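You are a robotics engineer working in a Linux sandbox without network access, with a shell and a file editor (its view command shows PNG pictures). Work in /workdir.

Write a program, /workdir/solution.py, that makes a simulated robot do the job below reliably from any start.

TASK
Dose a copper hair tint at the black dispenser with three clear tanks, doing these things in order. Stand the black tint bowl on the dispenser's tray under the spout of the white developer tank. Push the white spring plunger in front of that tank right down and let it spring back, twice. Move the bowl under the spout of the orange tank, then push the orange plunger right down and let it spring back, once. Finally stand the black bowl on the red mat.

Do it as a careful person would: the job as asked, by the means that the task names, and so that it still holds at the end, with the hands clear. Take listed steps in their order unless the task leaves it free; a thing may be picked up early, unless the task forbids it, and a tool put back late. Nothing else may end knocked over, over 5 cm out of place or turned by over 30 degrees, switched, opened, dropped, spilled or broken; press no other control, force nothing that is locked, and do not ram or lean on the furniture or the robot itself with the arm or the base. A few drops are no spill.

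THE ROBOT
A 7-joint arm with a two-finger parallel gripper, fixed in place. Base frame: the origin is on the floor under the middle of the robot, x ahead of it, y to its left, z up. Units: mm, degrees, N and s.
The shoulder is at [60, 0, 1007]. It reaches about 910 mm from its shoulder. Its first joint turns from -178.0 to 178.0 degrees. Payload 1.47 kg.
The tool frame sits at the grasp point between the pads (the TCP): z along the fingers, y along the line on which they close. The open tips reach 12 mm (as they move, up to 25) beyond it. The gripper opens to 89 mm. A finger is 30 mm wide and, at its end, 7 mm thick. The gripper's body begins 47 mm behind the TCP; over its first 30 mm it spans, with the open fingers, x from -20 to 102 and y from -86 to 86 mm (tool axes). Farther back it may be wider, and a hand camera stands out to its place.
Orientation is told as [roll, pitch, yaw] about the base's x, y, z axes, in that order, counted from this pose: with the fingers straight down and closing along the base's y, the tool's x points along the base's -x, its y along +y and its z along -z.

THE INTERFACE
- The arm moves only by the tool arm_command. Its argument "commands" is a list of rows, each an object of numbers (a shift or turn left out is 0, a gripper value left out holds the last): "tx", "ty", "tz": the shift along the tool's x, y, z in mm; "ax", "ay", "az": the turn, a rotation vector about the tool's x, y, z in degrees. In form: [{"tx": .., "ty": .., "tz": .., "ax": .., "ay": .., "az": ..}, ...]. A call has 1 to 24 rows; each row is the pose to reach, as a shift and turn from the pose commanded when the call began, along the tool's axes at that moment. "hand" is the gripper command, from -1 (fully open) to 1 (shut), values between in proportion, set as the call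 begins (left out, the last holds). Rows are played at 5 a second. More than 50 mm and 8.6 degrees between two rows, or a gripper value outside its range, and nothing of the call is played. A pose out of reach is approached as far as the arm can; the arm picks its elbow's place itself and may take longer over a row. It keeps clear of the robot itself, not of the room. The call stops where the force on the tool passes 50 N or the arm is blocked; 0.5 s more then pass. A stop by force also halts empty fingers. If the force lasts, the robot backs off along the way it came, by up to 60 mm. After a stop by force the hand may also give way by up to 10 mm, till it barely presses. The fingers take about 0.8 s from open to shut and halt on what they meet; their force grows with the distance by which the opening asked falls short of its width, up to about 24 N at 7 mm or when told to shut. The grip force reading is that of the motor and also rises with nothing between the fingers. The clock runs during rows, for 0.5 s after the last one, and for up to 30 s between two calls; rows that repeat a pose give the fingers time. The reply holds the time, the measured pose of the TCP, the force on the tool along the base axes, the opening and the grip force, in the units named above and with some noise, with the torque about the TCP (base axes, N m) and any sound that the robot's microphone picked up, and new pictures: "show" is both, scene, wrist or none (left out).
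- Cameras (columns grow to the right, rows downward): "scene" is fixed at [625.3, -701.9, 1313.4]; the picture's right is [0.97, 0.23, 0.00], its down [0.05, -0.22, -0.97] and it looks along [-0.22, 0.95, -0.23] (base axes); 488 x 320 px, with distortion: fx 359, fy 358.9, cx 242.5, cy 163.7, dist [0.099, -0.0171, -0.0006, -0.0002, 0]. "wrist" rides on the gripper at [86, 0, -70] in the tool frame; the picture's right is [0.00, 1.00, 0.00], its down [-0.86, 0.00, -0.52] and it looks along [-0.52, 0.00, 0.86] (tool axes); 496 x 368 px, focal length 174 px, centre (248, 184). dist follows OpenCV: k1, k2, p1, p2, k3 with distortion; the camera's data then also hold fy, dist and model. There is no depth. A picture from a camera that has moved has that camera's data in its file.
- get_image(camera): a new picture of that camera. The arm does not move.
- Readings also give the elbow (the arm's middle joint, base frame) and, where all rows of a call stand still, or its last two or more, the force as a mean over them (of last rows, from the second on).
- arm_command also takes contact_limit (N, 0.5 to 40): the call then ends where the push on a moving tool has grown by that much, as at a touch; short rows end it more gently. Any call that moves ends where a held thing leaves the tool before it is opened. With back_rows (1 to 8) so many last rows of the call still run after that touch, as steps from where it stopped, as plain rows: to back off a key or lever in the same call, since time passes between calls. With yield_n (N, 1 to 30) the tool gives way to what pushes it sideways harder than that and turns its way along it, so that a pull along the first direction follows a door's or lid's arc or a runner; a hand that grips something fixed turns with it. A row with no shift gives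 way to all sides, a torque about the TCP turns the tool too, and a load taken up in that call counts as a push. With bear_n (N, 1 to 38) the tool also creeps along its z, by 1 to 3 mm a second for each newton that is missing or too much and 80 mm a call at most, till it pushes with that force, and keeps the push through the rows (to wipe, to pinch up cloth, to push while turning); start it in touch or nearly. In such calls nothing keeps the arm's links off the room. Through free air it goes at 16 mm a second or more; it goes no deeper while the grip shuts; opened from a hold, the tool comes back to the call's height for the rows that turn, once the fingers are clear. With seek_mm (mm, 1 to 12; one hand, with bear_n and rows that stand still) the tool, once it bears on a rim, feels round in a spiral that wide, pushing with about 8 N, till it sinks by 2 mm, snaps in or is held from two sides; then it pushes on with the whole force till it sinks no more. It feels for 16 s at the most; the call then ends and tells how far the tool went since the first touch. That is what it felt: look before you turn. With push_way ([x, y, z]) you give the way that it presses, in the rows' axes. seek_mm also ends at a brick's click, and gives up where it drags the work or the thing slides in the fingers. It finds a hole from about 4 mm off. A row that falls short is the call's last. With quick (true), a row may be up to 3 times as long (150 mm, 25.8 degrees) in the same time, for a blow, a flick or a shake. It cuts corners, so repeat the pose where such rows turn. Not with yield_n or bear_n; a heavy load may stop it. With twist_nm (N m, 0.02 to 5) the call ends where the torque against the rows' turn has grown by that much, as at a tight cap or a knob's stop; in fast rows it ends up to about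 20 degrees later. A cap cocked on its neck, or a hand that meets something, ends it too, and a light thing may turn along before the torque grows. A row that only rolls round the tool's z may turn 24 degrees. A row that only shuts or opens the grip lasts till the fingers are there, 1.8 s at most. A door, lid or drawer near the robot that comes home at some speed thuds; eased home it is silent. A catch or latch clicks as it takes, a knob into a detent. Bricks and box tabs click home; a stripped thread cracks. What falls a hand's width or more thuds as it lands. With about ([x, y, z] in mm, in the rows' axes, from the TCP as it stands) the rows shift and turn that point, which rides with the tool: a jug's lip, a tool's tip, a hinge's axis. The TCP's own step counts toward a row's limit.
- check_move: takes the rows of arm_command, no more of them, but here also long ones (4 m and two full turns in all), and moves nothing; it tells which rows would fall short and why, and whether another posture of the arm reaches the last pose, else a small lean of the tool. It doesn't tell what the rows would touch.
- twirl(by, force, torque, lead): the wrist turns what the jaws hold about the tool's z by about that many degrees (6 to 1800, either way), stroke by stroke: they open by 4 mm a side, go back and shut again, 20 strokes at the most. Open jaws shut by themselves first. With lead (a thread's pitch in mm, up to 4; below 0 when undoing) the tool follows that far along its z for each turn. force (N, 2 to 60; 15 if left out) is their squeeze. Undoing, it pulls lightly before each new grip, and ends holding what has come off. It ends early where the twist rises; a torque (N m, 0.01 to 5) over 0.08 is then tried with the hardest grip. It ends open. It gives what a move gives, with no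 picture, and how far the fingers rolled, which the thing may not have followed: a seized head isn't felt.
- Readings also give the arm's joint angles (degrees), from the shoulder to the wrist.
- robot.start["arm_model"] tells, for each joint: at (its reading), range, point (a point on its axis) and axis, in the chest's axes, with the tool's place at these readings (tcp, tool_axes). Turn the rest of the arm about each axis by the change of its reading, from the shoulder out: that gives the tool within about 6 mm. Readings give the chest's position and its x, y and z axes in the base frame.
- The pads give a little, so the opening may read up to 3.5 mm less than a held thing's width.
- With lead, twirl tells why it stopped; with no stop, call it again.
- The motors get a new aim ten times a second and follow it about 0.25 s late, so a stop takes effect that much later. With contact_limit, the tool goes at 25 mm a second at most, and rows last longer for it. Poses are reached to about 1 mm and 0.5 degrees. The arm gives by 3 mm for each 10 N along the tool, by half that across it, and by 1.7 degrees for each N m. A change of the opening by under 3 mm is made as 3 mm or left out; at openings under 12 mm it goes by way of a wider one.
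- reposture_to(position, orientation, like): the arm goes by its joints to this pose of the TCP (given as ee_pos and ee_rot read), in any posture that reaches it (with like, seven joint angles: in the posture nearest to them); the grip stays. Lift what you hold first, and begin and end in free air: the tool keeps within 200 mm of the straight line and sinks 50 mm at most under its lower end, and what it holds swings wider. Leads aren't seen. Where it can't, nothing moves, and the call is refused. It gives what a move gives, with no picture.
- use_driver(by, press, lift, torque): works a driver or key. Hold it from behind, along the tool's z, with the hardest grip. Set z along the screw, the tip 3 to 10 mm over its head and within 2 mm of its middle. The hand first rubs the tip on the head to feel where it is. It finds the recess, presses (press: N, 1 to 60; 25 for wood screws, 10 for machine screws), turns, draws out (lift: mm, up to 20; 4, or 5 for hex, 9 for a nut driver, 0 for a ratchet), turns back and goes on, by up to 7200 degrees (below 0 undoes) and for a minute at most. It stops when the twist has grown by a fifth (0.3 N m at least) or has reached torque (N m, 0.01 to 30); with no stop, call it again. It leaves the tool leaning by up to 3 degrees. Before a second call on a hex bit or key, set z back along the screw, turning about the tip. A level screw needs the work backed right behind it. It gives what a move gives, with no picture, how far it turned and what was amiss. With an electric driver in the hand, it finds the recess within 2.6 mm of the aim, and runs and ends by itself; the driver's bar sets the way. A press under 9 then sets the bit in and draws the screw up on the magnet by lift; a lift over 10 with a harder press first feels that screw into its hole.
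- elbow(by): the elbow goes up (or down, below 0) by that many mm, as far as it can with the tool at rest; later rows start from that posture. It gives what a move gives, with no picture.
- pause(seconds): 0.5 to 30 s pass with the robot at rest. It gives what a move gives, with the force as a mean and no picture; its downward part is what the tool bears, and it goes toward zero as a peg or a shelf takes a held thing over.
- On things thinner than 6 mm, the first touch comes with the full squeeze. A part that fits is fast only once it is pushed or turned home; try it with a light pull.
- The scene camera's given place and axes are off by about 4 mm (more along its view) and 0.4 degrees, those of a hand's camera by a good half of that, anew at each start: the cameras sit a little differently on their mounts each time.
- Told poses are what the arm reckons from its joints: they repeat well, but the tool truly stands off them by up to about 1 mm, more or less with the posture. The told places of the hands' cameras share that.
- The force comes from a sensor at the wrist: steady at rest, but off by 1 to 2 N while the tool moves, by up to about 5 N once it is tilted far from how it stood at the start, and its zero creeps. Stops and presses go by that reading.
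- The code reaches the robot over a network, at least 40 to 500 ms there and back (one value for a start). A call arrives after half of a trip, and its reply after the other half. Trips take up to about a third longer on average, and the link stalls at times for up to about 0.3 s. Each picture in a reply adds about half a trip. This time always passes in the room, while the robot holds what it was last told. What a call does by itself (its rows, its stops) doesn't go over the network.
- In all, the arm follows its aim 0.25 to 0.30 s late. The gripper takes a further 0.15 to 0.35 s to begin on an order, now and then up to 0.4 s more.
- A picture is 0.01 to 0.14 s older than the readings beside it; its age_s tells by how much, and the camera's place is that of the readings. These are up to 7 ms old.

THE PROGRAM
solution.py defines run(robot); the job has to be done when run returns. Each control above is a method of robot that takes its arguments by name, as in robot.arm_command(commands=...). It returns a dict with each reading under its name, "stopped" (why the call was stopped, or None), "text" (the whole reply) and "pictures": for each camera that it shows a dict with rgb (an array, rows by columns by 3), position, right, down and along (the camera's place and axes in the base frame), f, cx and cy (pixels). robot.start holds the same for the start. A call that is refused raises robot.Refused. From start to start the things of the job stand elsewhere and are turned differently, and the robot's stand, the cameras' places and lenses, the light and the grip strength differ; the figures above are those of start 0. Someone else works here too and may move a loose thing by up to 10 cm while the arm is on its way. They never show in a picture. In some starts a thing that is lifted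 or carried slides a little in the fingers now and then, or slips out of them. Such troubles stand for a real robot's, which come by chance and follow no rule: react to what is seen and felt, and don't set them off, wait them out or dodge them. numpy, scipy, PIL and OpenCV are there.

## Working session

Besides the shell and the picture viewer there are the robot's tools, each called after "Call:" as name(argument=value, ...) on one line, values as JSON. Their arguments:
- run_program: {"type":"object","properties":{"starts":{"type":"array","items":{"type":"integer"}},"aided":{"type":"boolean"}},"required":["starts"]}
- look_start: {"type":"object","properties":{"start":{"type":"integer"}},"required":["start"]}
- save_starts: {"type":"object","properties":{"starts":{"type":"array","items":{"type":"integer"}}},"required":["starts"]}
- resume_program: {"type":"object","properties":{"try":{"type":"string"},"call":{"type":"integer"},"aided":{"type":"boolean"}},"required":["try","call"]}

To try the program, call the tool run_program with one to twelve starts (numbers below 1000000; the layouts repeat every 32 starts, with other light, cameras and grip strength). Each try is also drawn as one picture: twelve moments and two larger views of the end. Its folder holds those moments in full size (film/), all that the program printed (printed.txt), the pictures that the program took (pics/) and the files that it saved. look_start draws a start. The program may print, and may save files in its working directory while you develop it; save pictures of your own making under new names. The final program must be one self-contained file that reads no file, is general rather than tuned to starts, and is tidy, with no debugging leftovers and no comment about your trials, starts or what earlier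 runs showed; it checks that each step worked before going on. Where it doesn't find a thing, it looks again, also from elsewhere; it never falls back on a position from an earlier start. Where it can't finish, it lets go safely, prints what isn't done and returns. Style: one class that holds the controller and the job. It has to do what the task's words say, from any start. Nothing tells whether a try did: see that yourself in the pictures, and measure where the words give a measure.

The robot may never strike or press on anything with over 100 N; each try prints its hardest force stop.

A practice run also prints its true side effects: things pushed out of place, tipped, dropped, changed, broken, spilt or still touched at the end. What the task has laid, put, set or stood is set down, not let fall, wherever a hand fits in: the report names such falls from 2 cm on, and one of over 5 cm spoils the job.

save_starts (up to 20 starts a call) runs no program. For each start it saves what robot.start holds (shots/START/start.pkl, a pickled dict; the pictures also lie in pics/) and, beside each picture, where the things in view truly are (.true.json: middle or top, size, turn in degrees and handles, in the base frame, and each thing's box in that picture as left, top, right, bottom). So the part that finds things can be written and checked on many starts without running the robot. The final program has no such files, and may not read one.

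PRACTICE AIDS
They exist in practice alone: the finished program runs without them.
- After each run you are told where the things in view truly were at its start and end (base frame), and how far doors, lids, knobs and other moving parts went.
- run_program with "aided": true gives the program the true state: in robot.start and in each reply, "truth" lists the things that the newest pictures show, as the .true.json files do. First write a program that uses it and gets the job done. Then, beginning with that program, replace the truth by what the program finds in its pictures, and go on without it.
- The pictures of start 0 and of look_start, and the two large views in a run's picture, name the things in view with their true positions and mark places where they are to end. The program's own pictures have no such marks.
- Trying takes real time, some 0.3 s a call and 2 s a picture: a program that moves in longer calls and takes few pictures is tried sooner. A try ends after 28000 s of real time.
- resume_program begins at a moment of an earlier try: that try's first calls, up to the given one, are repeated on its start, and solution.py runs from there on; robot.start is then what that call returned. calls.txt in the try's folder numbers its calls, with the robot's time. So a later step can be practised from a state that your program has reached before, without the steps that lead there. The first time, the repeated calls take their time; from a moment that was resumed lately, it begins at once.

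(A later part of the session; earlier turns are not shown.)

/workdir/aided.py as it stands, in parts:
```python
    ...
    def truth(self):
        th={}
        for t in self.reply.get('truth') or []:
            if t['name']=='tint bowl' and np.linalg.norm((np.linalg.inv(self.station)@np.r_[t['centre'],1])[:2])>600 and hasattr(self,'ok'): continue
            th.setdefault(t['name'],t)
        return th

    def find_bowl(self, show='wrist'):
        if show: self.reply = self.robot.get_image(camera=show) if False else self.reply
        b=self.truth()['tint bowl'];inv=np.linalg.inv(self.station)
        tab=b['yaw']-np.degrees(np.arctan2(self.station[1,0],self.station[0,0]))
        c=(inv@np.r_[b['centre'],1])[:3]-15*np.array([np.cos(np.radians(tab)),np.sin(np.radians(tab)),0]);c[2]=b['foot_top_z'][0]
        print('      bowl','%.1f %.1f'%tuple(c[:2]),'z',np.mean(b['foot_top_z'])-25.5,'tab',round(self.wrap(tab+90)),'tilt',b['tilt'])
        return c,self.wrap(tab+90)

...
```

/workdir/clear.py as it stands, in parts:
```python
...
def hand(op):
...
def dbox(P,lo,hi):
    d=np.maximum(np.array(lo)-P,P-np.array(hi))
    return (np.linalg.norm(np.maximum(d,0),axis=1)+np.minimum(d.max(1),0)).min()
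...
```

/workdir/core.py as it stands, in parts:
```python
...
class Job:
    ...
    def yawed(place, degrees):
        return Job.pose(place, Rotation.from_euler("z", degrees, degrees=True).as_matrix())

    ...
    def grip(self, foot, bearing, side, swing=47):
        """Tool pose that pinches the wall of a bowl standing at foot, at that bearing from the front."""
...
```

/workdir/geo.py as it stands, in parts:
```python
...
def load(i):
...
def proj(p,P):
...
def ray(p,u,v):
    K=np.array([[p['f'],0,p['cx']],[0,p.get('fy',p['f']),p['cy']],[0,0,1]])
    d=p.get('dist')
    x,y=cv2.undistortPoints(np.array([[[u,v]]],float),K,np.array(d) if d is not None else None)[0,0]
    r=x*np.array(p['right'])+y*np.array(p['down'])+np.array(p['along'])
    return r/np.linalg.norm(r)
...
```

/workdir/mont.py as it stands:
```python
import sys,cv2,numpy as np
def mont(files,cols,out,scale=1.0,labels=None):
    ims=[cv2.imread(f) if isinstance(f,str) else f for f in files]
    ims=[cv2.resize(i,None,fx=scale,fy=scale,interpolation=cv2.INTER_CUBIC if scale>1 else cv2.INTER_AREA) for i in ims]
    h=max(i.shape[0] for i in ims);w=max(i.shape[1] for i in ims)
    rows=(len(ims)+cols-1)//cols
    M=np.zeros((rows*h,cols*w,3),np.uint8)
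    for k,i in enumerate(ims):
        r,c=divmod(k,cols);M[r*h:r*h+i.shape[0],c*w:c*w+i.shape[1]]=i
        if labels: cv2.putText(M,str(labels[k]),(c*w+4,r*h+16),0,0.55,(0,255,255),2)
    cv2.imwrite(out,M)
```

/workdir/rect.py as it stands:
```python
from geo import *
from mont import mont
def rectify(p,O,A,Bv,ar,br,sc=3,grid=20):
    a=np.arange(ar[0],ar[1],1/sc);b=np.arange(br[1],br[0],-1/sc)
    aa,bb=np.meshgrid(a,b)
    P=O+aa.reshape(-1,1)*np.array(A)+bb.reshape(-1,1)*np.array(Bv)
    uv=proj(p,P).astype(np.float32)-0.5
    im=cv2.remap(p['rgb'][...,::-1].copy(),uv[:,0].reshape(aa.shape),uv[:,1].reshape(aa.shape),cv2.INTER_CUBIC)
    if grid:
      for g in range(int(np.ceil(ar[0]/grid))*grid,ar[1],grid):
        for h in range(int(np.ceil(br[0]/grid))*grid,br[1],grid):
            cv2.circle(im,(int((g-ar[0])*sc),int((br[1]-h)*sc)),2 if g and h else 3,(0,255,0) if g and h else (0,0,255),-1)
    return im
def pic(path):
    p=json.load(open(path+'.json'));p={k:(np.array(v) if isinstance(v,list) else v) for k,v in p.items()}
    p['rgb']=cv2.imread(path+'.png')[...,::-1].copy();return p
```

```bash
cd /workdir && cut -c1-260 runs/005_start12/printed.txt | grep -v wanted | sed -n 78,125p | grep -v -E "^(clock|ee_|wrist_|opening|finger|joint|elbow|chest|mean)"; cat clear.py
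```

```text
      bowl 0.7 1.8 z 892.0 tab -135 tilt 0
  75.3 move       [ 16.9 -77.1 976.6] q [ -19   28    3   95   71   22 -112] F [-0.1, 0.6, 1.3] [-0.07, 0.18, -0.09] op 34.0 0.1 stopped in row 2: the force on the tool changed by as much as was asked; the commanded pose now lies on the row's line, as far alon
      bowl 0.7 1.8 z 892.0 tab -135 tilt 0
  78.2 move       [ 16.5 -77.8 975.8] q [ -19   28    3   95   70   23 -111] F [0.1, 0.6, 1.4] [-0.08, 0.2, -0.09] op 0.0 19.8  
      bowl 0.7 1.8 z 892.0 tab -135 tilt 0
  81.4 move       [-13.1 -56.4 949.3] q [ -18   37    2   85   65   27 -104] F [0.0, 0.7, 1.5] [-0.1, 0.2, -0.1] op 0.0 19.9  
      bowl -25.2 28.0 z 892.0 tab -106 tilt 0
  84.7 move       [131.3 -58.8 949.3] q [ -31   27    1   98   70   37 -119] F [0.1, 0.4, 1.4] [-0.07, 0.21, -0.06] op 0.0 20.9  
      bowl -25.2 28.0 z 892.0 tab -106 tilt 0
  86.3 move       [130.9 -58.7 949.4] q [ -31   27    1   98   70   37 -119] F [0.1, 0.4, 1.4] [-0.08, 0.2, -0.07] op 0.0 20.3  
      bowl -25.2 28.0 z 892.0 tab -106 tilt 0
  88.5 move       [130.6 -58.6 936.7] q [ -32   28    1   98   71   36 -120] F [0.1, 0.6, 1.5] [-0.1, 0.21, -0.09] op 0.0 20.6  
  91.1 move       [130.6 -58.5 936.7] q [ -32   28    1   98   71   36 -120] F [0.0, 0.6, 1.5] [-0.09, 0.2, -0.09] op 34.0 0.0  
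      bowl -25.2 28.0 z 892.0 tab -106 tilt 0
  93.1 move       [162.  -75.4 970.7] q [ -33   21    0  103   69   40 -119] F [0.2, 0.4, 1.4] [-0.08, 0.21, -0.07] op 34.0 0.0  
  94.8 move       [ 162.2 -140.3 1041.6] q [ -32    4   -1  114   63   41 -111] F [0.3, 0.7, 1.2] [-0.09, 0.19, -0.1] op 34.0 0.1  
      bowl -25.2 28.0 z 892.0 tab -106 tilt 0
  96.9 move       [ 154.  -109.1 1178.4] q [-32   7  -3  92  49  54 -90] F [0.1, 0.7, 1.3] [-0.1, 0.18, -0.1] op 0.0 20.2  
  98.9 move       [ 153.7   -4.3 1178.6] q [-35  31  -4  60  48  61 -86] F [-0.1, 0.6, 1.6] [-0.09, 0.2, -0.09] op 0.0 20.5  
 100.1 move       [ 153.8   -3.7 1154.7] q [-35  30  -3  65  49  58 -89] F [0.0, 0.7, 1.5] [-0.11, 0.2, -0.12] op 0.0 20.5  
 104.7 move       [ 154.    -4.6 1131.9] q [-35  28  -2  71  51  54 -94] F [-2.0, 0.8, 10.4] [-0.07, 0.17, -0.09] op 0.0 19.9 stopped in row 19: the force on the tool changed by as much as was asked; the commanded pose now lies on the row's line, as far along 
[('cream developer pump', -0.0), ('copper tint pump', 14.2), ('brown tint pump', -0.0)]
 107.1 move       [ 153.3   -2.5 1149.8] q [-35  31  -3  64  48  59 -88] F [0.1, 0.6, 1.3] [-0.09, 0.18, -0.1] op 0.0 20.1  
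import numpy as np
from scipy.spatial.transform import Rotation as Rot
def boxpts(x,y,z,n=5):
    g=np.meshgrid(*[np.linspace(a,b,max(2,int(abs(b-a)/n)+1)) for a,b in (x,y,z)])
    return np.stack([a.ravel() for a in g],1)
def hand(op):
    P=[]
    for z in np.arange(-47,-150,-4.):
        f=(-47-z)/103;a=24+13*f;b=51-6*f*f
        t=np.linspace(0,2*np.pi,60);e=0.45+0.3*f
        P.append(np.stack([a*np.sign(np.cos(t))*abs(np.cos(t))**e,b*np.sign(np.sin(t))*abs(np.sin(t))**e,0*t+z],1))
    for z in np.arange(-150,-290,-4.):
        t=np.linspace(0,2*np.pi,60);r=38 if z>-180 else 42
        P.append(np.stack([r*np.cos(t),r*np.sin(t),0*t+z],1))
    P.append(boxpts((-9,9),(-54,54),(-175,-155)))
    P.append(boxpts((-57,-33),(-18,18),(-121,-81)))
    P.append(boxpts((70,104),(-14,14),(-100,-60)))
    w=86-(89-op)/2*0.85
    P.append(boxpts((-7,7),(-w,w),(-70,-35)))
    return np.vstack(P)
def dbox(P,lo,hi):
    d=np.maximum(np.array(lo)-P,P-np.array(hi))
    return (np.linalg.norm(np.maximum(d,0),axis=1)+np.minimum(d.max(1),0)).min()
def grip(th,phi,side,al=17,depth=4):
    th,phi,al=np.radians([th,phi,al])
    u=np.array([np.sin(th),-np.cos(th),0]);Z=np.array([0,0,1.]);t=np.cross(u,Z)
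    w=u*np.sin(al)+Z*np.cos(al);n=u*np.cos(al)-Z*np.sin(al)
    z=-(w*np.cos(phi)+t*np.sin(phi));y=side*n
    return 58.5*u+51*Z-depth*w,np.stack([np.cross(y,z),y,z],1)
if __name__=='__main__':
  H=hand(36)
  for side in (1,-1):
    print('side',side,grip(0,0,side)[1][:,0])
    for th in (0,15,30,45,60,75,90):
        s=''
        for phi in (0,15,25,35,45,55):
            p,R=grip(th,phi,side,depth=0);P=H@R.T+p+[0,0,898]
            s+=f' | {dbox(P,(-70,-36,1032),(360,150,1077)):4.0f} {P[:,2].min()-898:3.0f} lean{np.degrees(np.arccos(-R[2,2])):3.0f}'
        print(th,s)
```

View /workdir/runs/005_start12/film.png

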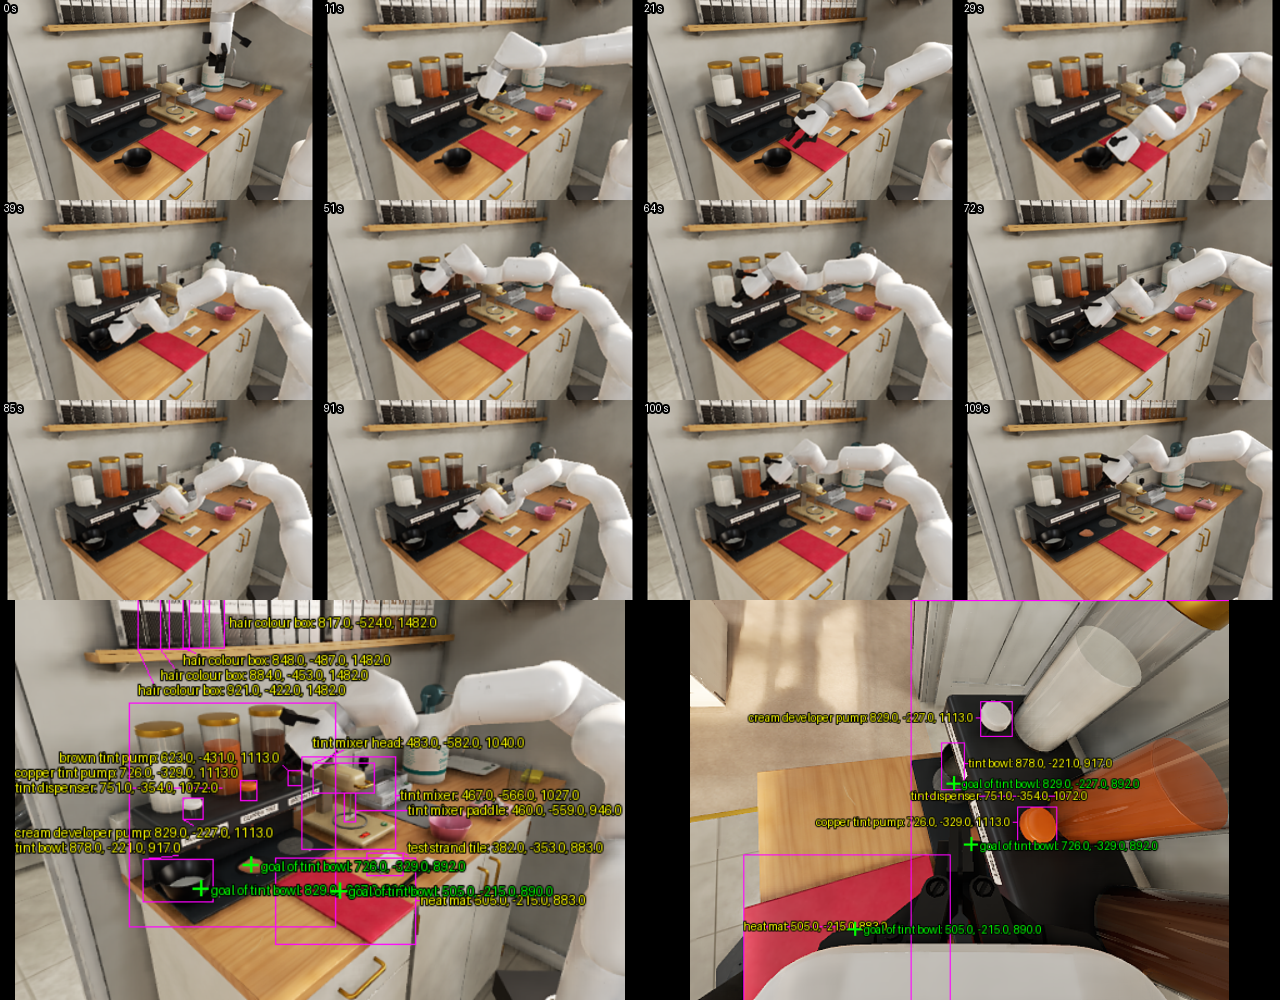

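```bash
cd /workdir && for s in 3 5 27; do echo == $s; grep -v -E "^(clock|ee_|wrist_|opening|finger|joint|elbow|chest|mean)|wanted" runs/005_start$s/printed.txt | grep -B4 -A1 "pump'" | cut -c1-200 | sed -n "$([ $s = 3 ] && echo 1,12p || echo 12,22p)"; done
```

```text
== 3
  61.4 move       [  -2.8  -90.1 1175.9] q [-23  53 -40  25 -19  99 102] F [-0.6, 0.6, 0.1] [-0.07, -0.07, 0.11] op 0.0 20.4  
out of reach, approached as far as the arm can: row 1 (row 1: the arm is stretched; short by 26.0 mm and 0.0 degrees)
  66.5 move       [  -3.4  -48.5 1133.3] q [-26  60 -54  23  -4  94 100] F [-0.7, 0.7, 0.1] [-0.07, -0.08, 0.12] op 0.0 20.4  
out of reach, approached as far as the arm can: row 21 (row 21: the arm is stretched; short by 3.0 mm and 0.0 degrees)
[('cream developer pump', -0.0), ('copper tint pump', -0.0), ('brown tint pump', -0.0)]
  67.6 move       [  -3.4  -48.5 1133.2] q [-26  60 -54  23  -4  94 100] F [-0.5, 0.6, 0.0] [-0.07, -0.04, 0.1] op 0.0 20.2  
--
  68.6 move       [  -2.1  -47.  1133.1] q [-25  59 -54  25  -4  93  99] F [-0.7, 0.5, 0.0] [-0.06, -0.06, 0.1] op 0.0 20.8  
out of reach, approached as far as the arm can: row 1 (row 1: the arm is stretched; short by 23.0 mm and 0.0 degrees)
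  70.7 move       [  -2.9  -39.9 1123.9] q [-26  61 -57  23  -1  93  99] F [-1.3, 5.5, 3.4] [-0.11, -0.03, 0.06] op 0.0 19.9  
out of reach, approached as far as the arm can: row 6 (row 6: the arm is stretched; short by 4.0 mm and 0.0 degrees)
[('cream developer pump', -0.0), ('copper tint pump', -0.0)]
== 5
 101.1 move       [ 148.9 -118.  1132.8] q [  94  -58 -123   24    5  120 -113] F [-0.1, 0.2, 0.2] [-0.04, -0.07, -0.13] op 0.0 21.2  
out of reach, approached as far as the arm can: row 1 (row 1: the arm is stretched; short by 26.0 mm and 0.0 degrees)
 103.7 move       [ 147.3  -95.8 1123.7] q [  96  -60 -120   23    2  118 -111] F [-0.1, 0.2, 0.3] [-0.05, -0.06, -0.12] op 0.0 21.2  
out of reach, approached as far as the arm can: row 9 (row 9: the arm is stretched; short by 4.0 mm and 0.0 degrees)
[('cream developer pump', -0.0), ('copper tint pump', -0.0), ('brown tint pump', -0.0)]
 104.9 move       [ 145.7  -88.7 1125.3] q [  98  -60 -120   20    1  119 -111] F [0.2, 0.0, 0.3] [-0.03, -0.03, -0.09] op 0.0 20.7  
== 27
 104.7 move       [ 149.  -113.8 1175.4] q [-72  53  50  26  12 103 -98] F [0.4, 0.0, 0.2] [-0.12, 0.04, -0.08] op 0.0 20.7  
out of reach, approached as far as the arm can: row 1 (row 1: the arm is stretched; short by 25.0 mm and 0.0 degrees)
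 107.5 move       [ 148.3  -93.5 1158. ] q [-69  57  56  23   5 102 -97] F [0.4, 0.0, 0.1] [-0.11, 0.03, -0.06] op 0.0 21.1  
out of reach, approached as far as the arm can: row 10 (row 10: the arm is stretched; short by 4.0 mm and 0.0 degrees)
[('cream developer pump', -0.0), ('copper tint pump', -0.0), ('brown tint pump', -0.0)]
 108.4 move       [ 147.9  -91.7 1157.3] q [-68  58  56  21   4 103 -97] F [0.1, -0.1, 0.3] [-0.12, 0.0, -0.09] op 0.0 20.8  
```

```bash
cd /workdir && for s in 1 3 5 9 12 24 25 27; do echo -n "$s: "; grep "  bowl " runs/005_start$s/printed.txt | head -4 | awk '{printf "(%s,%s) ", $2,$3}'; echo; done
cat > recs.py <<'E'
import pickle,glob,numpy as np,cv2
from geo import load
def recs(run):
    return [pickle.load(open(f,'rb')) for f in sorted(glob.glob(f'/workdir/runs/{run}/rec*.pkl'))]
def lift(rgb,g=0.5): return (255*(rgb[...,::-1]/255.)**g).astype(np.uint8)
E
python -c "
from recs import *
from mont import mont
ims=[];lab=[]
for s in (3,9,24,25):
    R=recs(f'005_start{s}')
    k=[i for i,(t,r) in enumerate(R) if t=='overlook']
    j=[i for i,(t,r) in enumerate(R) if t=='survey']
    for i in (j[0],k[0],k[1]):
        ims.append(lift(R[i][1]['pictures']['wrist']['rgb'],0.7));lab.append(f'{s} {R[i][0]}')
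mont(ims,3,'v/a.png',1,lab)
"
```

```text
1: (2.5,-266.4) (2.5,-266.4) (2.5,-266.4) (2.5,-266.4) 
3: (37.8,-244.3) (37.8,-244.3) (37.8,-244.3) (37.8,-244.3) 
5: (-16.0,-239.0) (-16.0,-239.0) (-16.0,-239.0) (-16.0,-239.0) 
9: (2.0,-290.7) (2.0,-290.7) (2.0,-290.7) (2.0,-290.7) 
12: (27.3,-219.8) (27.3,-219.8) (27.3,-219.8) (27.3,-219.8) 
24: (-8.9,-217.3) (-8.9,-217.3) (-8.9,-217.3) (-8.9,-217.3) 
25: (0.2,-323.1) (0.2,-323.1) (0.2,-323.1) (0.2,-323.1) 
27: (6.6,-215.8) (6.6,-215.8) (6.6,-215.8) (6.6,-215.8) 
```

View /workdir/v/a.png

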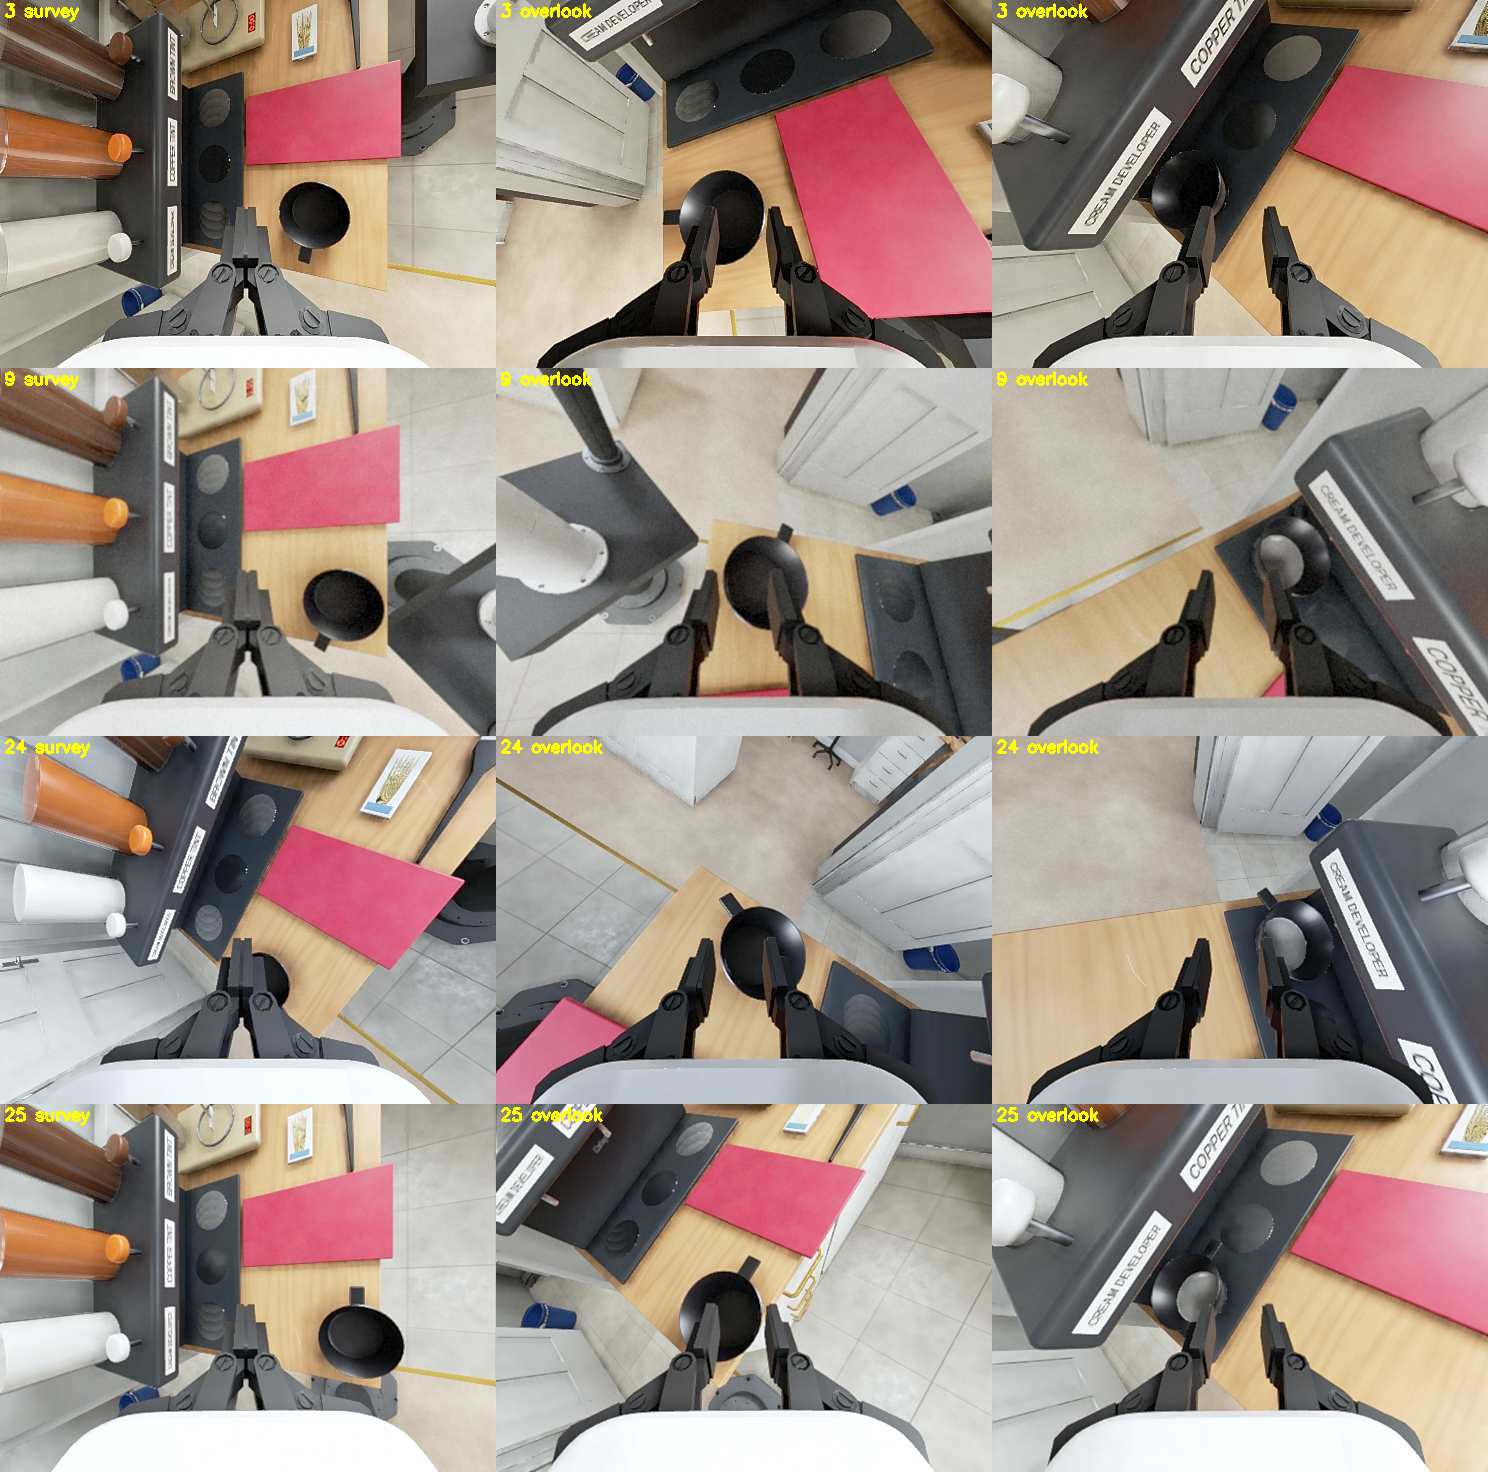

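```bash
cd /workdir && cat > t_tilt.py <<'E'
from recs import *
import re
for s in (1,3,5,9,12,24,25,27):
    st,th,R,o=load(s)
    txt=open(f'runs/005_start{s}/printed.txt').read()
    plans=re.findall(r'plan (\(.*?\)) \(',txt.replace('np.int64(','').replace('),',','))
    sl=re.findall(r'slope (\d+)',txt)
    k=0
    for t,r in recs(f'005_start{s}'):
        if t in('shut','lifted','over','open','around'):
            b=[x for x in r['truth'] if x['name']=='tint bowl']
            b=min(b,key=lambda x:np.linalg.norm((x['centre']-o)[:2]))
            if t=='around': print();print(s,sl[k],re.findall(r'plan (.*?\d\)) \(\d',txt)[k].replace('np.int64',''),end=' ');k+=1
            else: print(t,b['tilt'],b['foot_top_z'],r['opening'],end=' | ')
print();print(b)
E
python t_tilt.py
```

```text
1 20 ((47), 17, 1, 50) shut 5 [878.0, 942.0] 9.0 | lifted 5 [896.0, 960.0] 9.0 | over 4 [895.0, 959.0] 9.0 | open 0 [892.0, 943.0] 33.6 | 
1 16 (17, 17, 1, 50) shut 0 [892.0, 943.0] 0.0 | lifted 12 [885.0, 964.0] 0.0 | over 12 [885.0, 964.0] 0.0 | open 12 [885.0, 964.0] 33.9 | 
3 20 ((80), 35, 1, 48) shut 5 [879.0, 943.0] 8.8 | lifted 5 [899.0, 963.0] 8.8 | over 4 [898.0, 961.0] 8.8 | open 0 [892.0, 943.0] 34.4 | 
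3 16 (35, 35, 1, 48) shut 1 [892.0, 945.0] 8.4 | lifted 1 [898.0, 952.0] 8.4 | over 3 [895.0, 953.0] 8.4 | open 0 [892.0, 943.0] 34.0 | 
3 18 (35, (35), 1, 48) shut 2 [892.0, 948.0] 8.4 | lifted 2 [898.0, 955.0] 8.4 | over 2 [899.0, 956.0] 8.4 | open 0 [887.0, 938.0] 34.4 | 
5 20 ((-5), -35, -1, 48) shut 5 [878.0, 942.0] 8.0 | lifted 5 [897.0, 960.0] 8.0 | over 5 [897.0, 959.0] 8.0 | open 0 [892.0, 943.0] 33.7 | 
5 16 (-27, -27, -1, 48) shut 1 [892.0, 944.0] 8.3 | lifted 1 [898.0, 951.0] 8.3 | over 1 [899.0, 952.0] 8.3 | open 0 [892.0, 943.0] 34.0 | 
5 18 (-35, (-50), -1, 48) shut 3 [890.0, 949.0] 7.7 | lifted 3 [897.0, 956.0] 7.7 | over 3 [897.0, 956.0] 7.7 | open 0 [887.0, 938.0] 33.7 | 
9 20 ((3), -27, -1, 48) shut 5 [878.0, 942.0] 8.4 | lifted 5 [897.0, 960.0] 8.4 | over 4 [897.0, 960.0] 8.4 | open 0 [892.0, 943.0] 33.9 | 
9 16 (-35, -35, -1, 48) shut 2 [891.0, 946.0] 8.0 | lifted 2 [898.0, 953.0] 8.0 | over 2 [898.0, 952.0] 8.0 | open 0 [892.0, 943.0] 33.9 | 
9 18 (-35, (-35), -1, 48) shut 3 [891.0, 948.0] 8.0 | lifted 3 [899.0, 955.0] 8.0 | over 3 [898.0, 956.0] 8.0 | open 0 [887.0, 938.0] 33.9 | 
12 20 ((-2), -17, -1, 50) shut 4 [878.0, 942.0] 8.2 | lifted 4 [897.0, 961.0] 8.2 | over 4 [896.0, 961.0] 8.2 | open 0 [892.0, 943.0] 34.3 | 
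12 16 (-17, -17, -1, 50) shut 0 [892.0, 943.0] 0.0 | lifted 0 [892.0, 943.0] 0.0 | over 0 [892.0, 943.0] 0.0 | open 0 [892.0, 943.0] 34.0 | 
24 20 ((28), -17, -1, 50) shut 4 [876.0, 940.0] 8.4 | lifted 5 [894.0, 960.0] 8.1 | over 5 [894.0, 959.0] 8.1 | open 0 [892.0, 943.0] 33.5 | 
24 16 (-17, -17, -1, 50) shut 2 [890.0, 947.0] 8.4 | lifted 2 [896.0, 953.0] 8.4 | over 2 [897.0, 953.0] 8.4 | open 0 [892.0, 943.0] 34.0 | 
24 18 (-17, (13), -1, 50) shut 3 [889.0, 949.0] 8.4 | lifted 3 [895.0, 955.0] 8.4 | over 3 [895.0, 956.0] 7.6 | open 0 [887.0, 938.0] 33.5 | 
25 20 ((35), 35, 1, 48) shut 5 [876.0, 941.0] 8.2 | lifted 5 [895.0, 960.0] 8.2 | over 4 [895.0, 960.0] 8.2 | open 0 [892.0, 943.0] 34.0 | 
25 16 (35, 35, 1, 48) shut 1 [892.0, 945.0] 8.2 | lifted 1 [898.0, 951.0] 8.2 | over 1 [898.0, 951.0] 8.2 | open 0 [892.0, 943.0] 34.3 | 
25 18 (35, (20), 1, 48) shut 3 [890.0, 949.0] 8.2 | lifted 3 [897.0, 956.0] 8.2 | over 3 [896.0, 955.0] 8.2 | open 0 [887.0, 938.0] 34.3 | 
27 20 ((-5), -35, -1, 48) shut 5 [875.0, 942.0] 8.4 | lifted 5 [894.0, 961.0] 8.4 | over 5 [895.0, 961.0] 8.4 | open 0 [892.0, 943.0] 34.1 | 
27 16 (-35, -35, -1, 48) shut 1 [891.0, 945.0] 8.4 | lifted 1 [898.0, 951.0] 8.4 | over 1 [898.0, 951.0] 8.4 | open 0 [892.0, 943.0] 34.4 | 
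27 18 (-35, (-50), -1, 48) shut 2 [889.0, 948.0] 8.4 | lifted 2 [896.0, 955.0] 8.4 | over 3 [896.0, 955.0] 8.4 | open 0 [887.0, 938.0] 34.1 | 
{'name': 'tint bowl', 'centre': [413.0, -481.0, 912.0], 'size': [150.0, 120.0, 51.0], 'yaw': 78.0, 'tilt': 0, 'foot_top_z': [887.0, 938.0]}
```

```bash
cd /workdir && cat > t_clear.py <<'E'
import numpy as np,pickle
from clear import hand,dbox,boxpts
exec(open('core.py').read())
class Rb: start=pickle.load(open('shots/12/start.pkl','rb'))
J=Job(Rb);J.SLOPE=16
G=J.grip([1.4,-.4,892],-17,-1,50)
tcp=np.array([16.8,-79.1,977])
for lam in (-20,-15,-10,0):
    p=np.array([70,-50,1027])+lam*np.array([.1,-.9,.42]);print(p,np.round(G[:3,:3].T@(p-tcp)))
P=hand(34)@G[:3,:3].T+tcp
print(dbox(P,(-70,-36,1032),(360,150,1077)))
d=np.maximum(np.array((-70,-36,1032))-P,P-np.array((360,150,1077)));d=np.linalg.norm(np.maximum(d,0),axis=1);print(hand(34)[d.argmin()],P[d.argmin()])
J.SLOPE=15
for g in [(17,1,50),(27,1,48),(35,1,48),(45,1,45),(27,1,55),(35,1,55),(45,1,55),(35,1,60),(50,1,60)]:
    G=J.grip([0,-4,892],*g);out=J.yawed([0,0,0],g[0])[:3,:3]@[0,-1,0]
    s=''
    for sh in ([0,0,0],[0,0,7],out*4+[0,0,15],out*8+[0,0,30],out*14+[0,0,30],out*14+[0,-20,30],out*14+[0,-40,30],out*14+[0,-40,100],-45*G[:3,2]):
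        P=hand(34)@G[:3,:3].T+G[:3,3]+sh
        s+=' %5.1f'%dbox(P,(-70,-36,1032),(360,150,1077))
    P=hand(34)@G[:3,:3].T+G[:3,3]
    print(g,s,' low',P[:,2].min().round()-892)
E
python t_clear.py
```

```text
[  68.   -32.  1018.6] [ -5.  69. -42.]
[  68.5  -36.5 1020.7] [ -3.  66. -45.]
[  69.   -41.  1022.8] [ -2.  62. -49.]
[  70.  -50. 1027.] [  0.  55. -56.]
5.562269497837294
[  7.     62.625 -50.   ] [  63.70397208  -41.29954769 1030.31072906]
(17, 1, 50)   15.7  11.7   9.1  -2.4   1.5  18.4  35.6  31.8   5.9  low 51.0
(27, 1, 48)   19.9  15.5   8.0   1.5   4.9  20.8  37.7  35.8  13.2  low 52.0
(35, 1, 48)   15.5  15.5  10.9   3.5   7.2  22.2  39.3  37.5  18.4  low 52.0
(45, 1, 45)   -0.3  -0.3   2.6   4.3   7.2  21.8  39.3  38.2  20.1  low 54.0
(27, 1, 55)   25.4  20.6  14.1   4.8   8.7  23.4  39.7  36.0  19.7  low 46.0
(35, 1, 55)   24.3  22.5  16.8   8.1  11.5  25.0  41.6  38.2  25.5  low 46.0
(45, 1, 55)   15.0  15.0  17.8  11.0  13.6  26.3  43.2  40.0  30.6  low 46.0
(35, 1, 60)   30.4  27.3  21.3  11.6  14.7  27.1  43.2  38.6  30.8  low 38.0
(50, 1, 60)   17.9  17.9  20.4  15.4  17.5  29.2  45.8  41.5  38.3  low 38.0
```

```bash
cd /workdir && python -c "
from geo import *
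from mont import mont
ims=[];lab=[]
for s in range(0,32):
    st,th,R,o=load(s);ims.append(st['pictures']['scene']['rgb'][...,::-1].copy());lab.append(s)
mont(ims,6,'v/a.png',0.62,lab)
"
```

```text
(no output)
```

View /workdir/v/a.png

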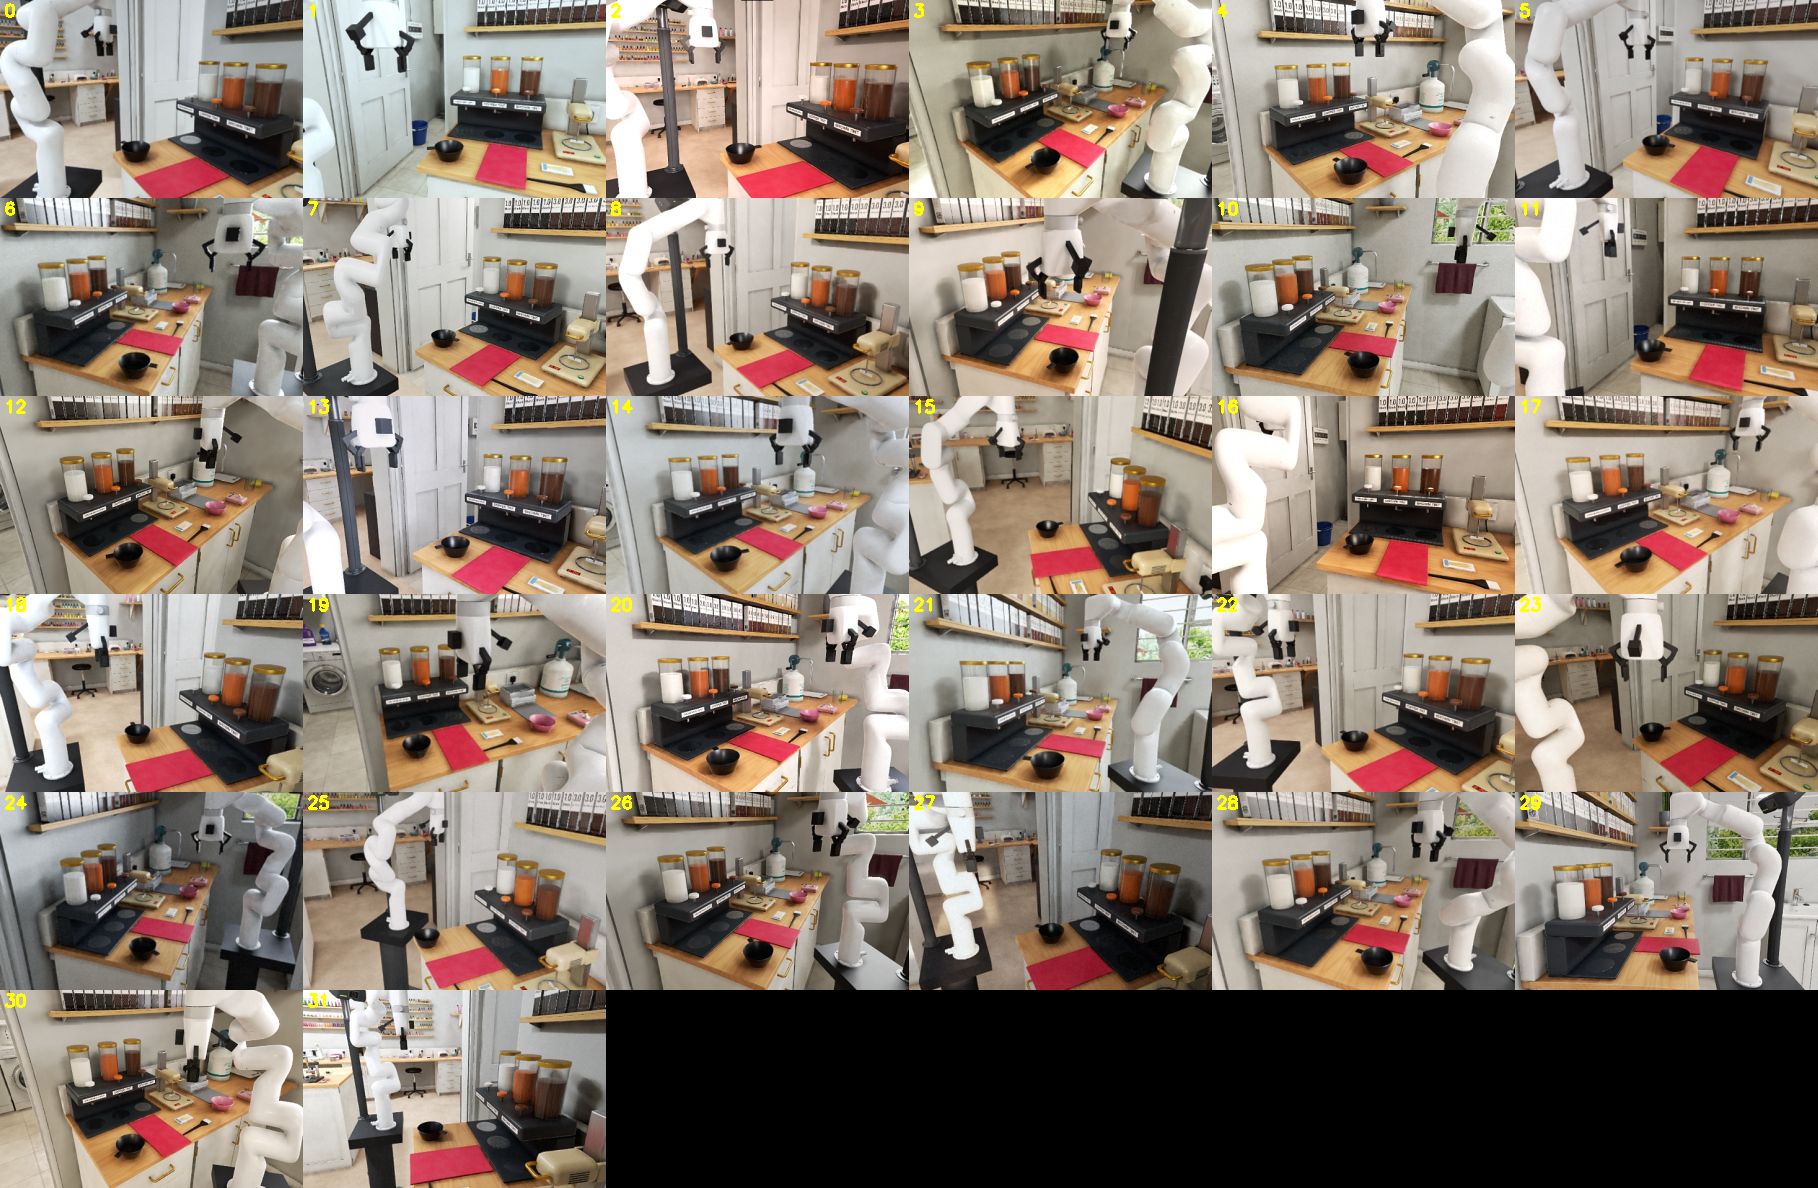

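```bash
cd /workdir && python -c "
from geo import *
from mont import mont
from rect import rectify
st,th,R,o=load(8)
print({k:(v if k!='rgb' else v.shape) for k,v in st['pictures']['scene'].items()})
print({k:(v if k!='rgb' else v.shape) for k,v in st['pictures']['wrist'].items()})
print(st.keys())
ims=[];lab=[]
for s in (2,8,24,29,31,18):
    st,th,R,o=load(s);p=st['pictures']['scene'];im=cv2.resize(p['rgb'][...,::-1].copy(),None,fx=1.25,fy=1.25)
    for (x,y),c in (((-150,0),(0,0,255)),((0,150),(0,255,0)),((0,-150),(255,0,0)),((60,0),(0,255,255))):
        uv=proj(p,np.array([[x,y,z] for z in range(740,1700,40)],float))*1.25
        for u,v in uv: cv2.circle(im,(int(u),int(v)),2,c,-1)
    ims.append(im);lab.append(s)
    print(s,np.round(o),th['heat mat']['yaw'],np.round(p['position']))
mont(ims,3,'v/a.png',1,lab)
"
```

```text
{'position': array([1265. , -289.2, 1481.5]), 'right': array([0.5688, 0.8225, 0.    ]), 'down': array([ 0.2387, -0.165 , -0.957 ]), 'along': array([-0.7871,  0.5443, -0.2902]), 'f': 429.0, 'cx': 242.5, 'cy': 163.7, 'fy': 428.9, 'dist': array([ 0.099 , -0.0171, -0.0006, -0.0002,  0.    ]), 'model': 'radial', 'age_s': 0.089, 'rgb': (320, 488, 3)}
{'position': array([  60.1,  285. , 1350.6]), 'right': array([0.0018, 1.    , 0.0022]), 'down': array([ 0.8571, -0.0026,  0.5153]), 'along': array([ 0.5153,  0.001 , -0.8571]), 'f': 173.5, 'cx': 248.0, 'cy': 184.0, 'age_s': 0.032, 'rgb': (368, 496, 3)}
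dict_keys(['stopped', 'text', 'clock', 'ee_pos', 'ee_rot', 'wrist_force', 'wrist_torque', 'opening', 'finger_force', 'joint angles', 'elbow', 'chest position', 'chest axes', 'pictures', 'arm_model'])
2 [225. 695.   0.] 0.0 [1050.   48. 1297.]
8 [275. 595.   0.] 0.0 [1265. -289. 1482.]
24 [ 525. -645.    0.] 180.0 [1414.  -72. 1572.]
29 [ 275. -595.    0.] 180.0 [ 980. -269. 1294.]
31 [ 595. -425.    0.] -90.0 [  233. -1279.  1374.]
18 [ 695. -125.    0.] -90.0 [ 150. -955. 1437.]
```

View /workdir/v/a.png

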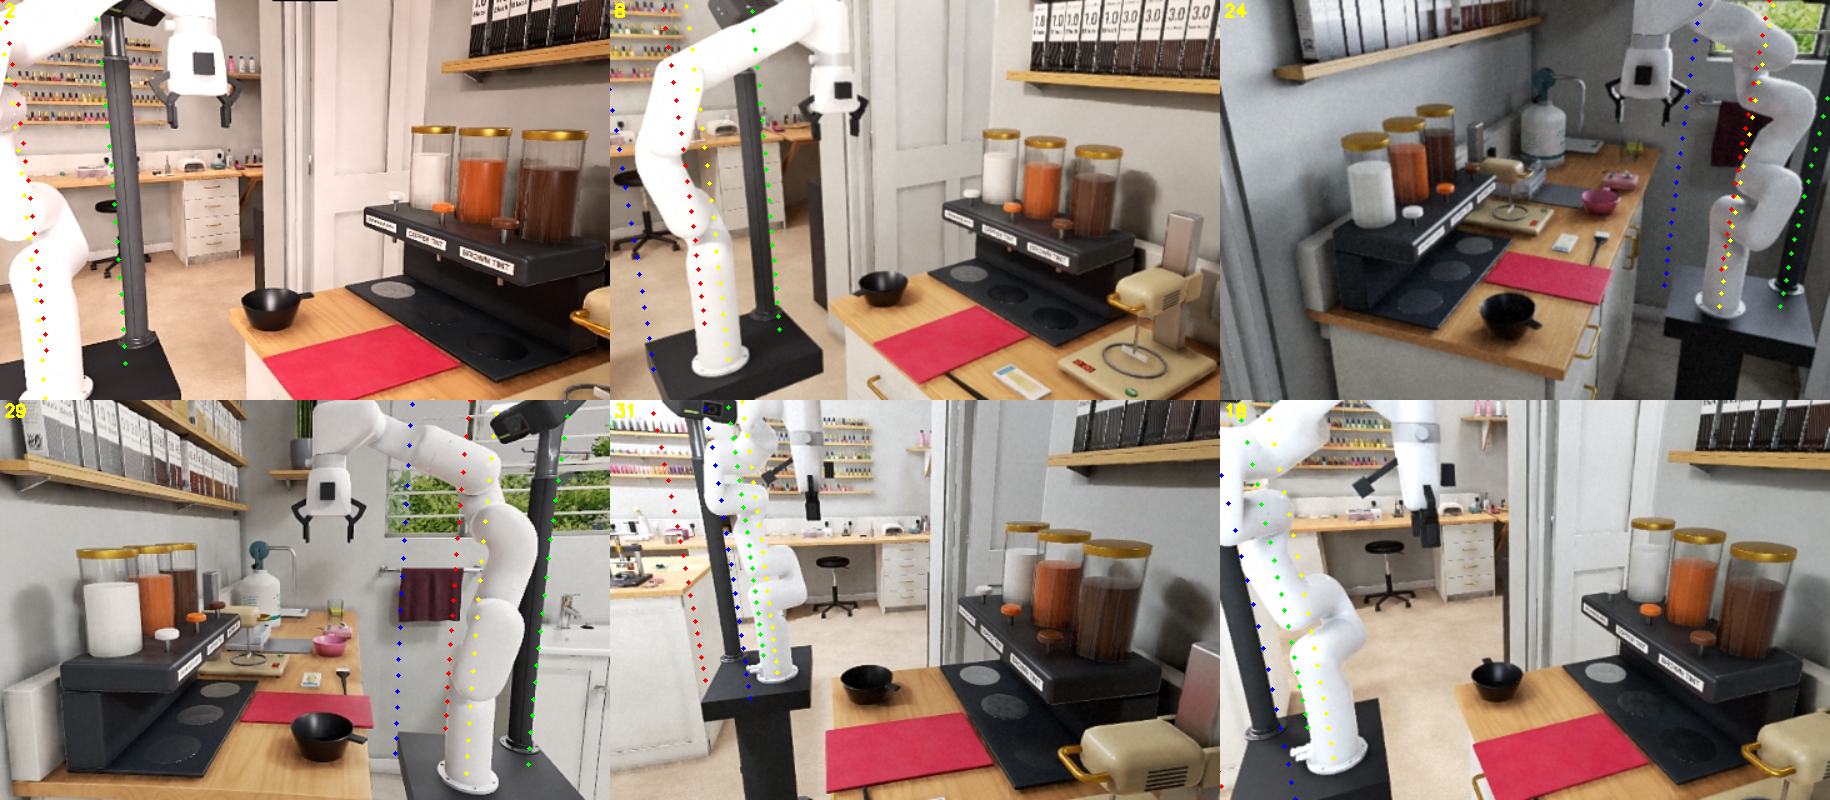

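```bash
cd /workdir && python -c "
from geo import *
for s,(u,v) in {2:(140,343),8:(156,316),24:(566,290),29:(519,343),31:(123,259),18:(48,330)}.items():
    st,th,R,o=load(s);p=st['pictures']['scene'];r=ray(p,u/1.25,v/1.25)
    print(s,np.round(p['position']+r*(745-p['position'][2])/r[2]))
"
```

```text
2 [-70. 191. 745.]
8 [-85. 145. 745.]
24 [-86. 168. 745.]
29 [-90. 163. 745.]
31 [-96. 133. 745.]
18 [-87. 171. 745.]
```

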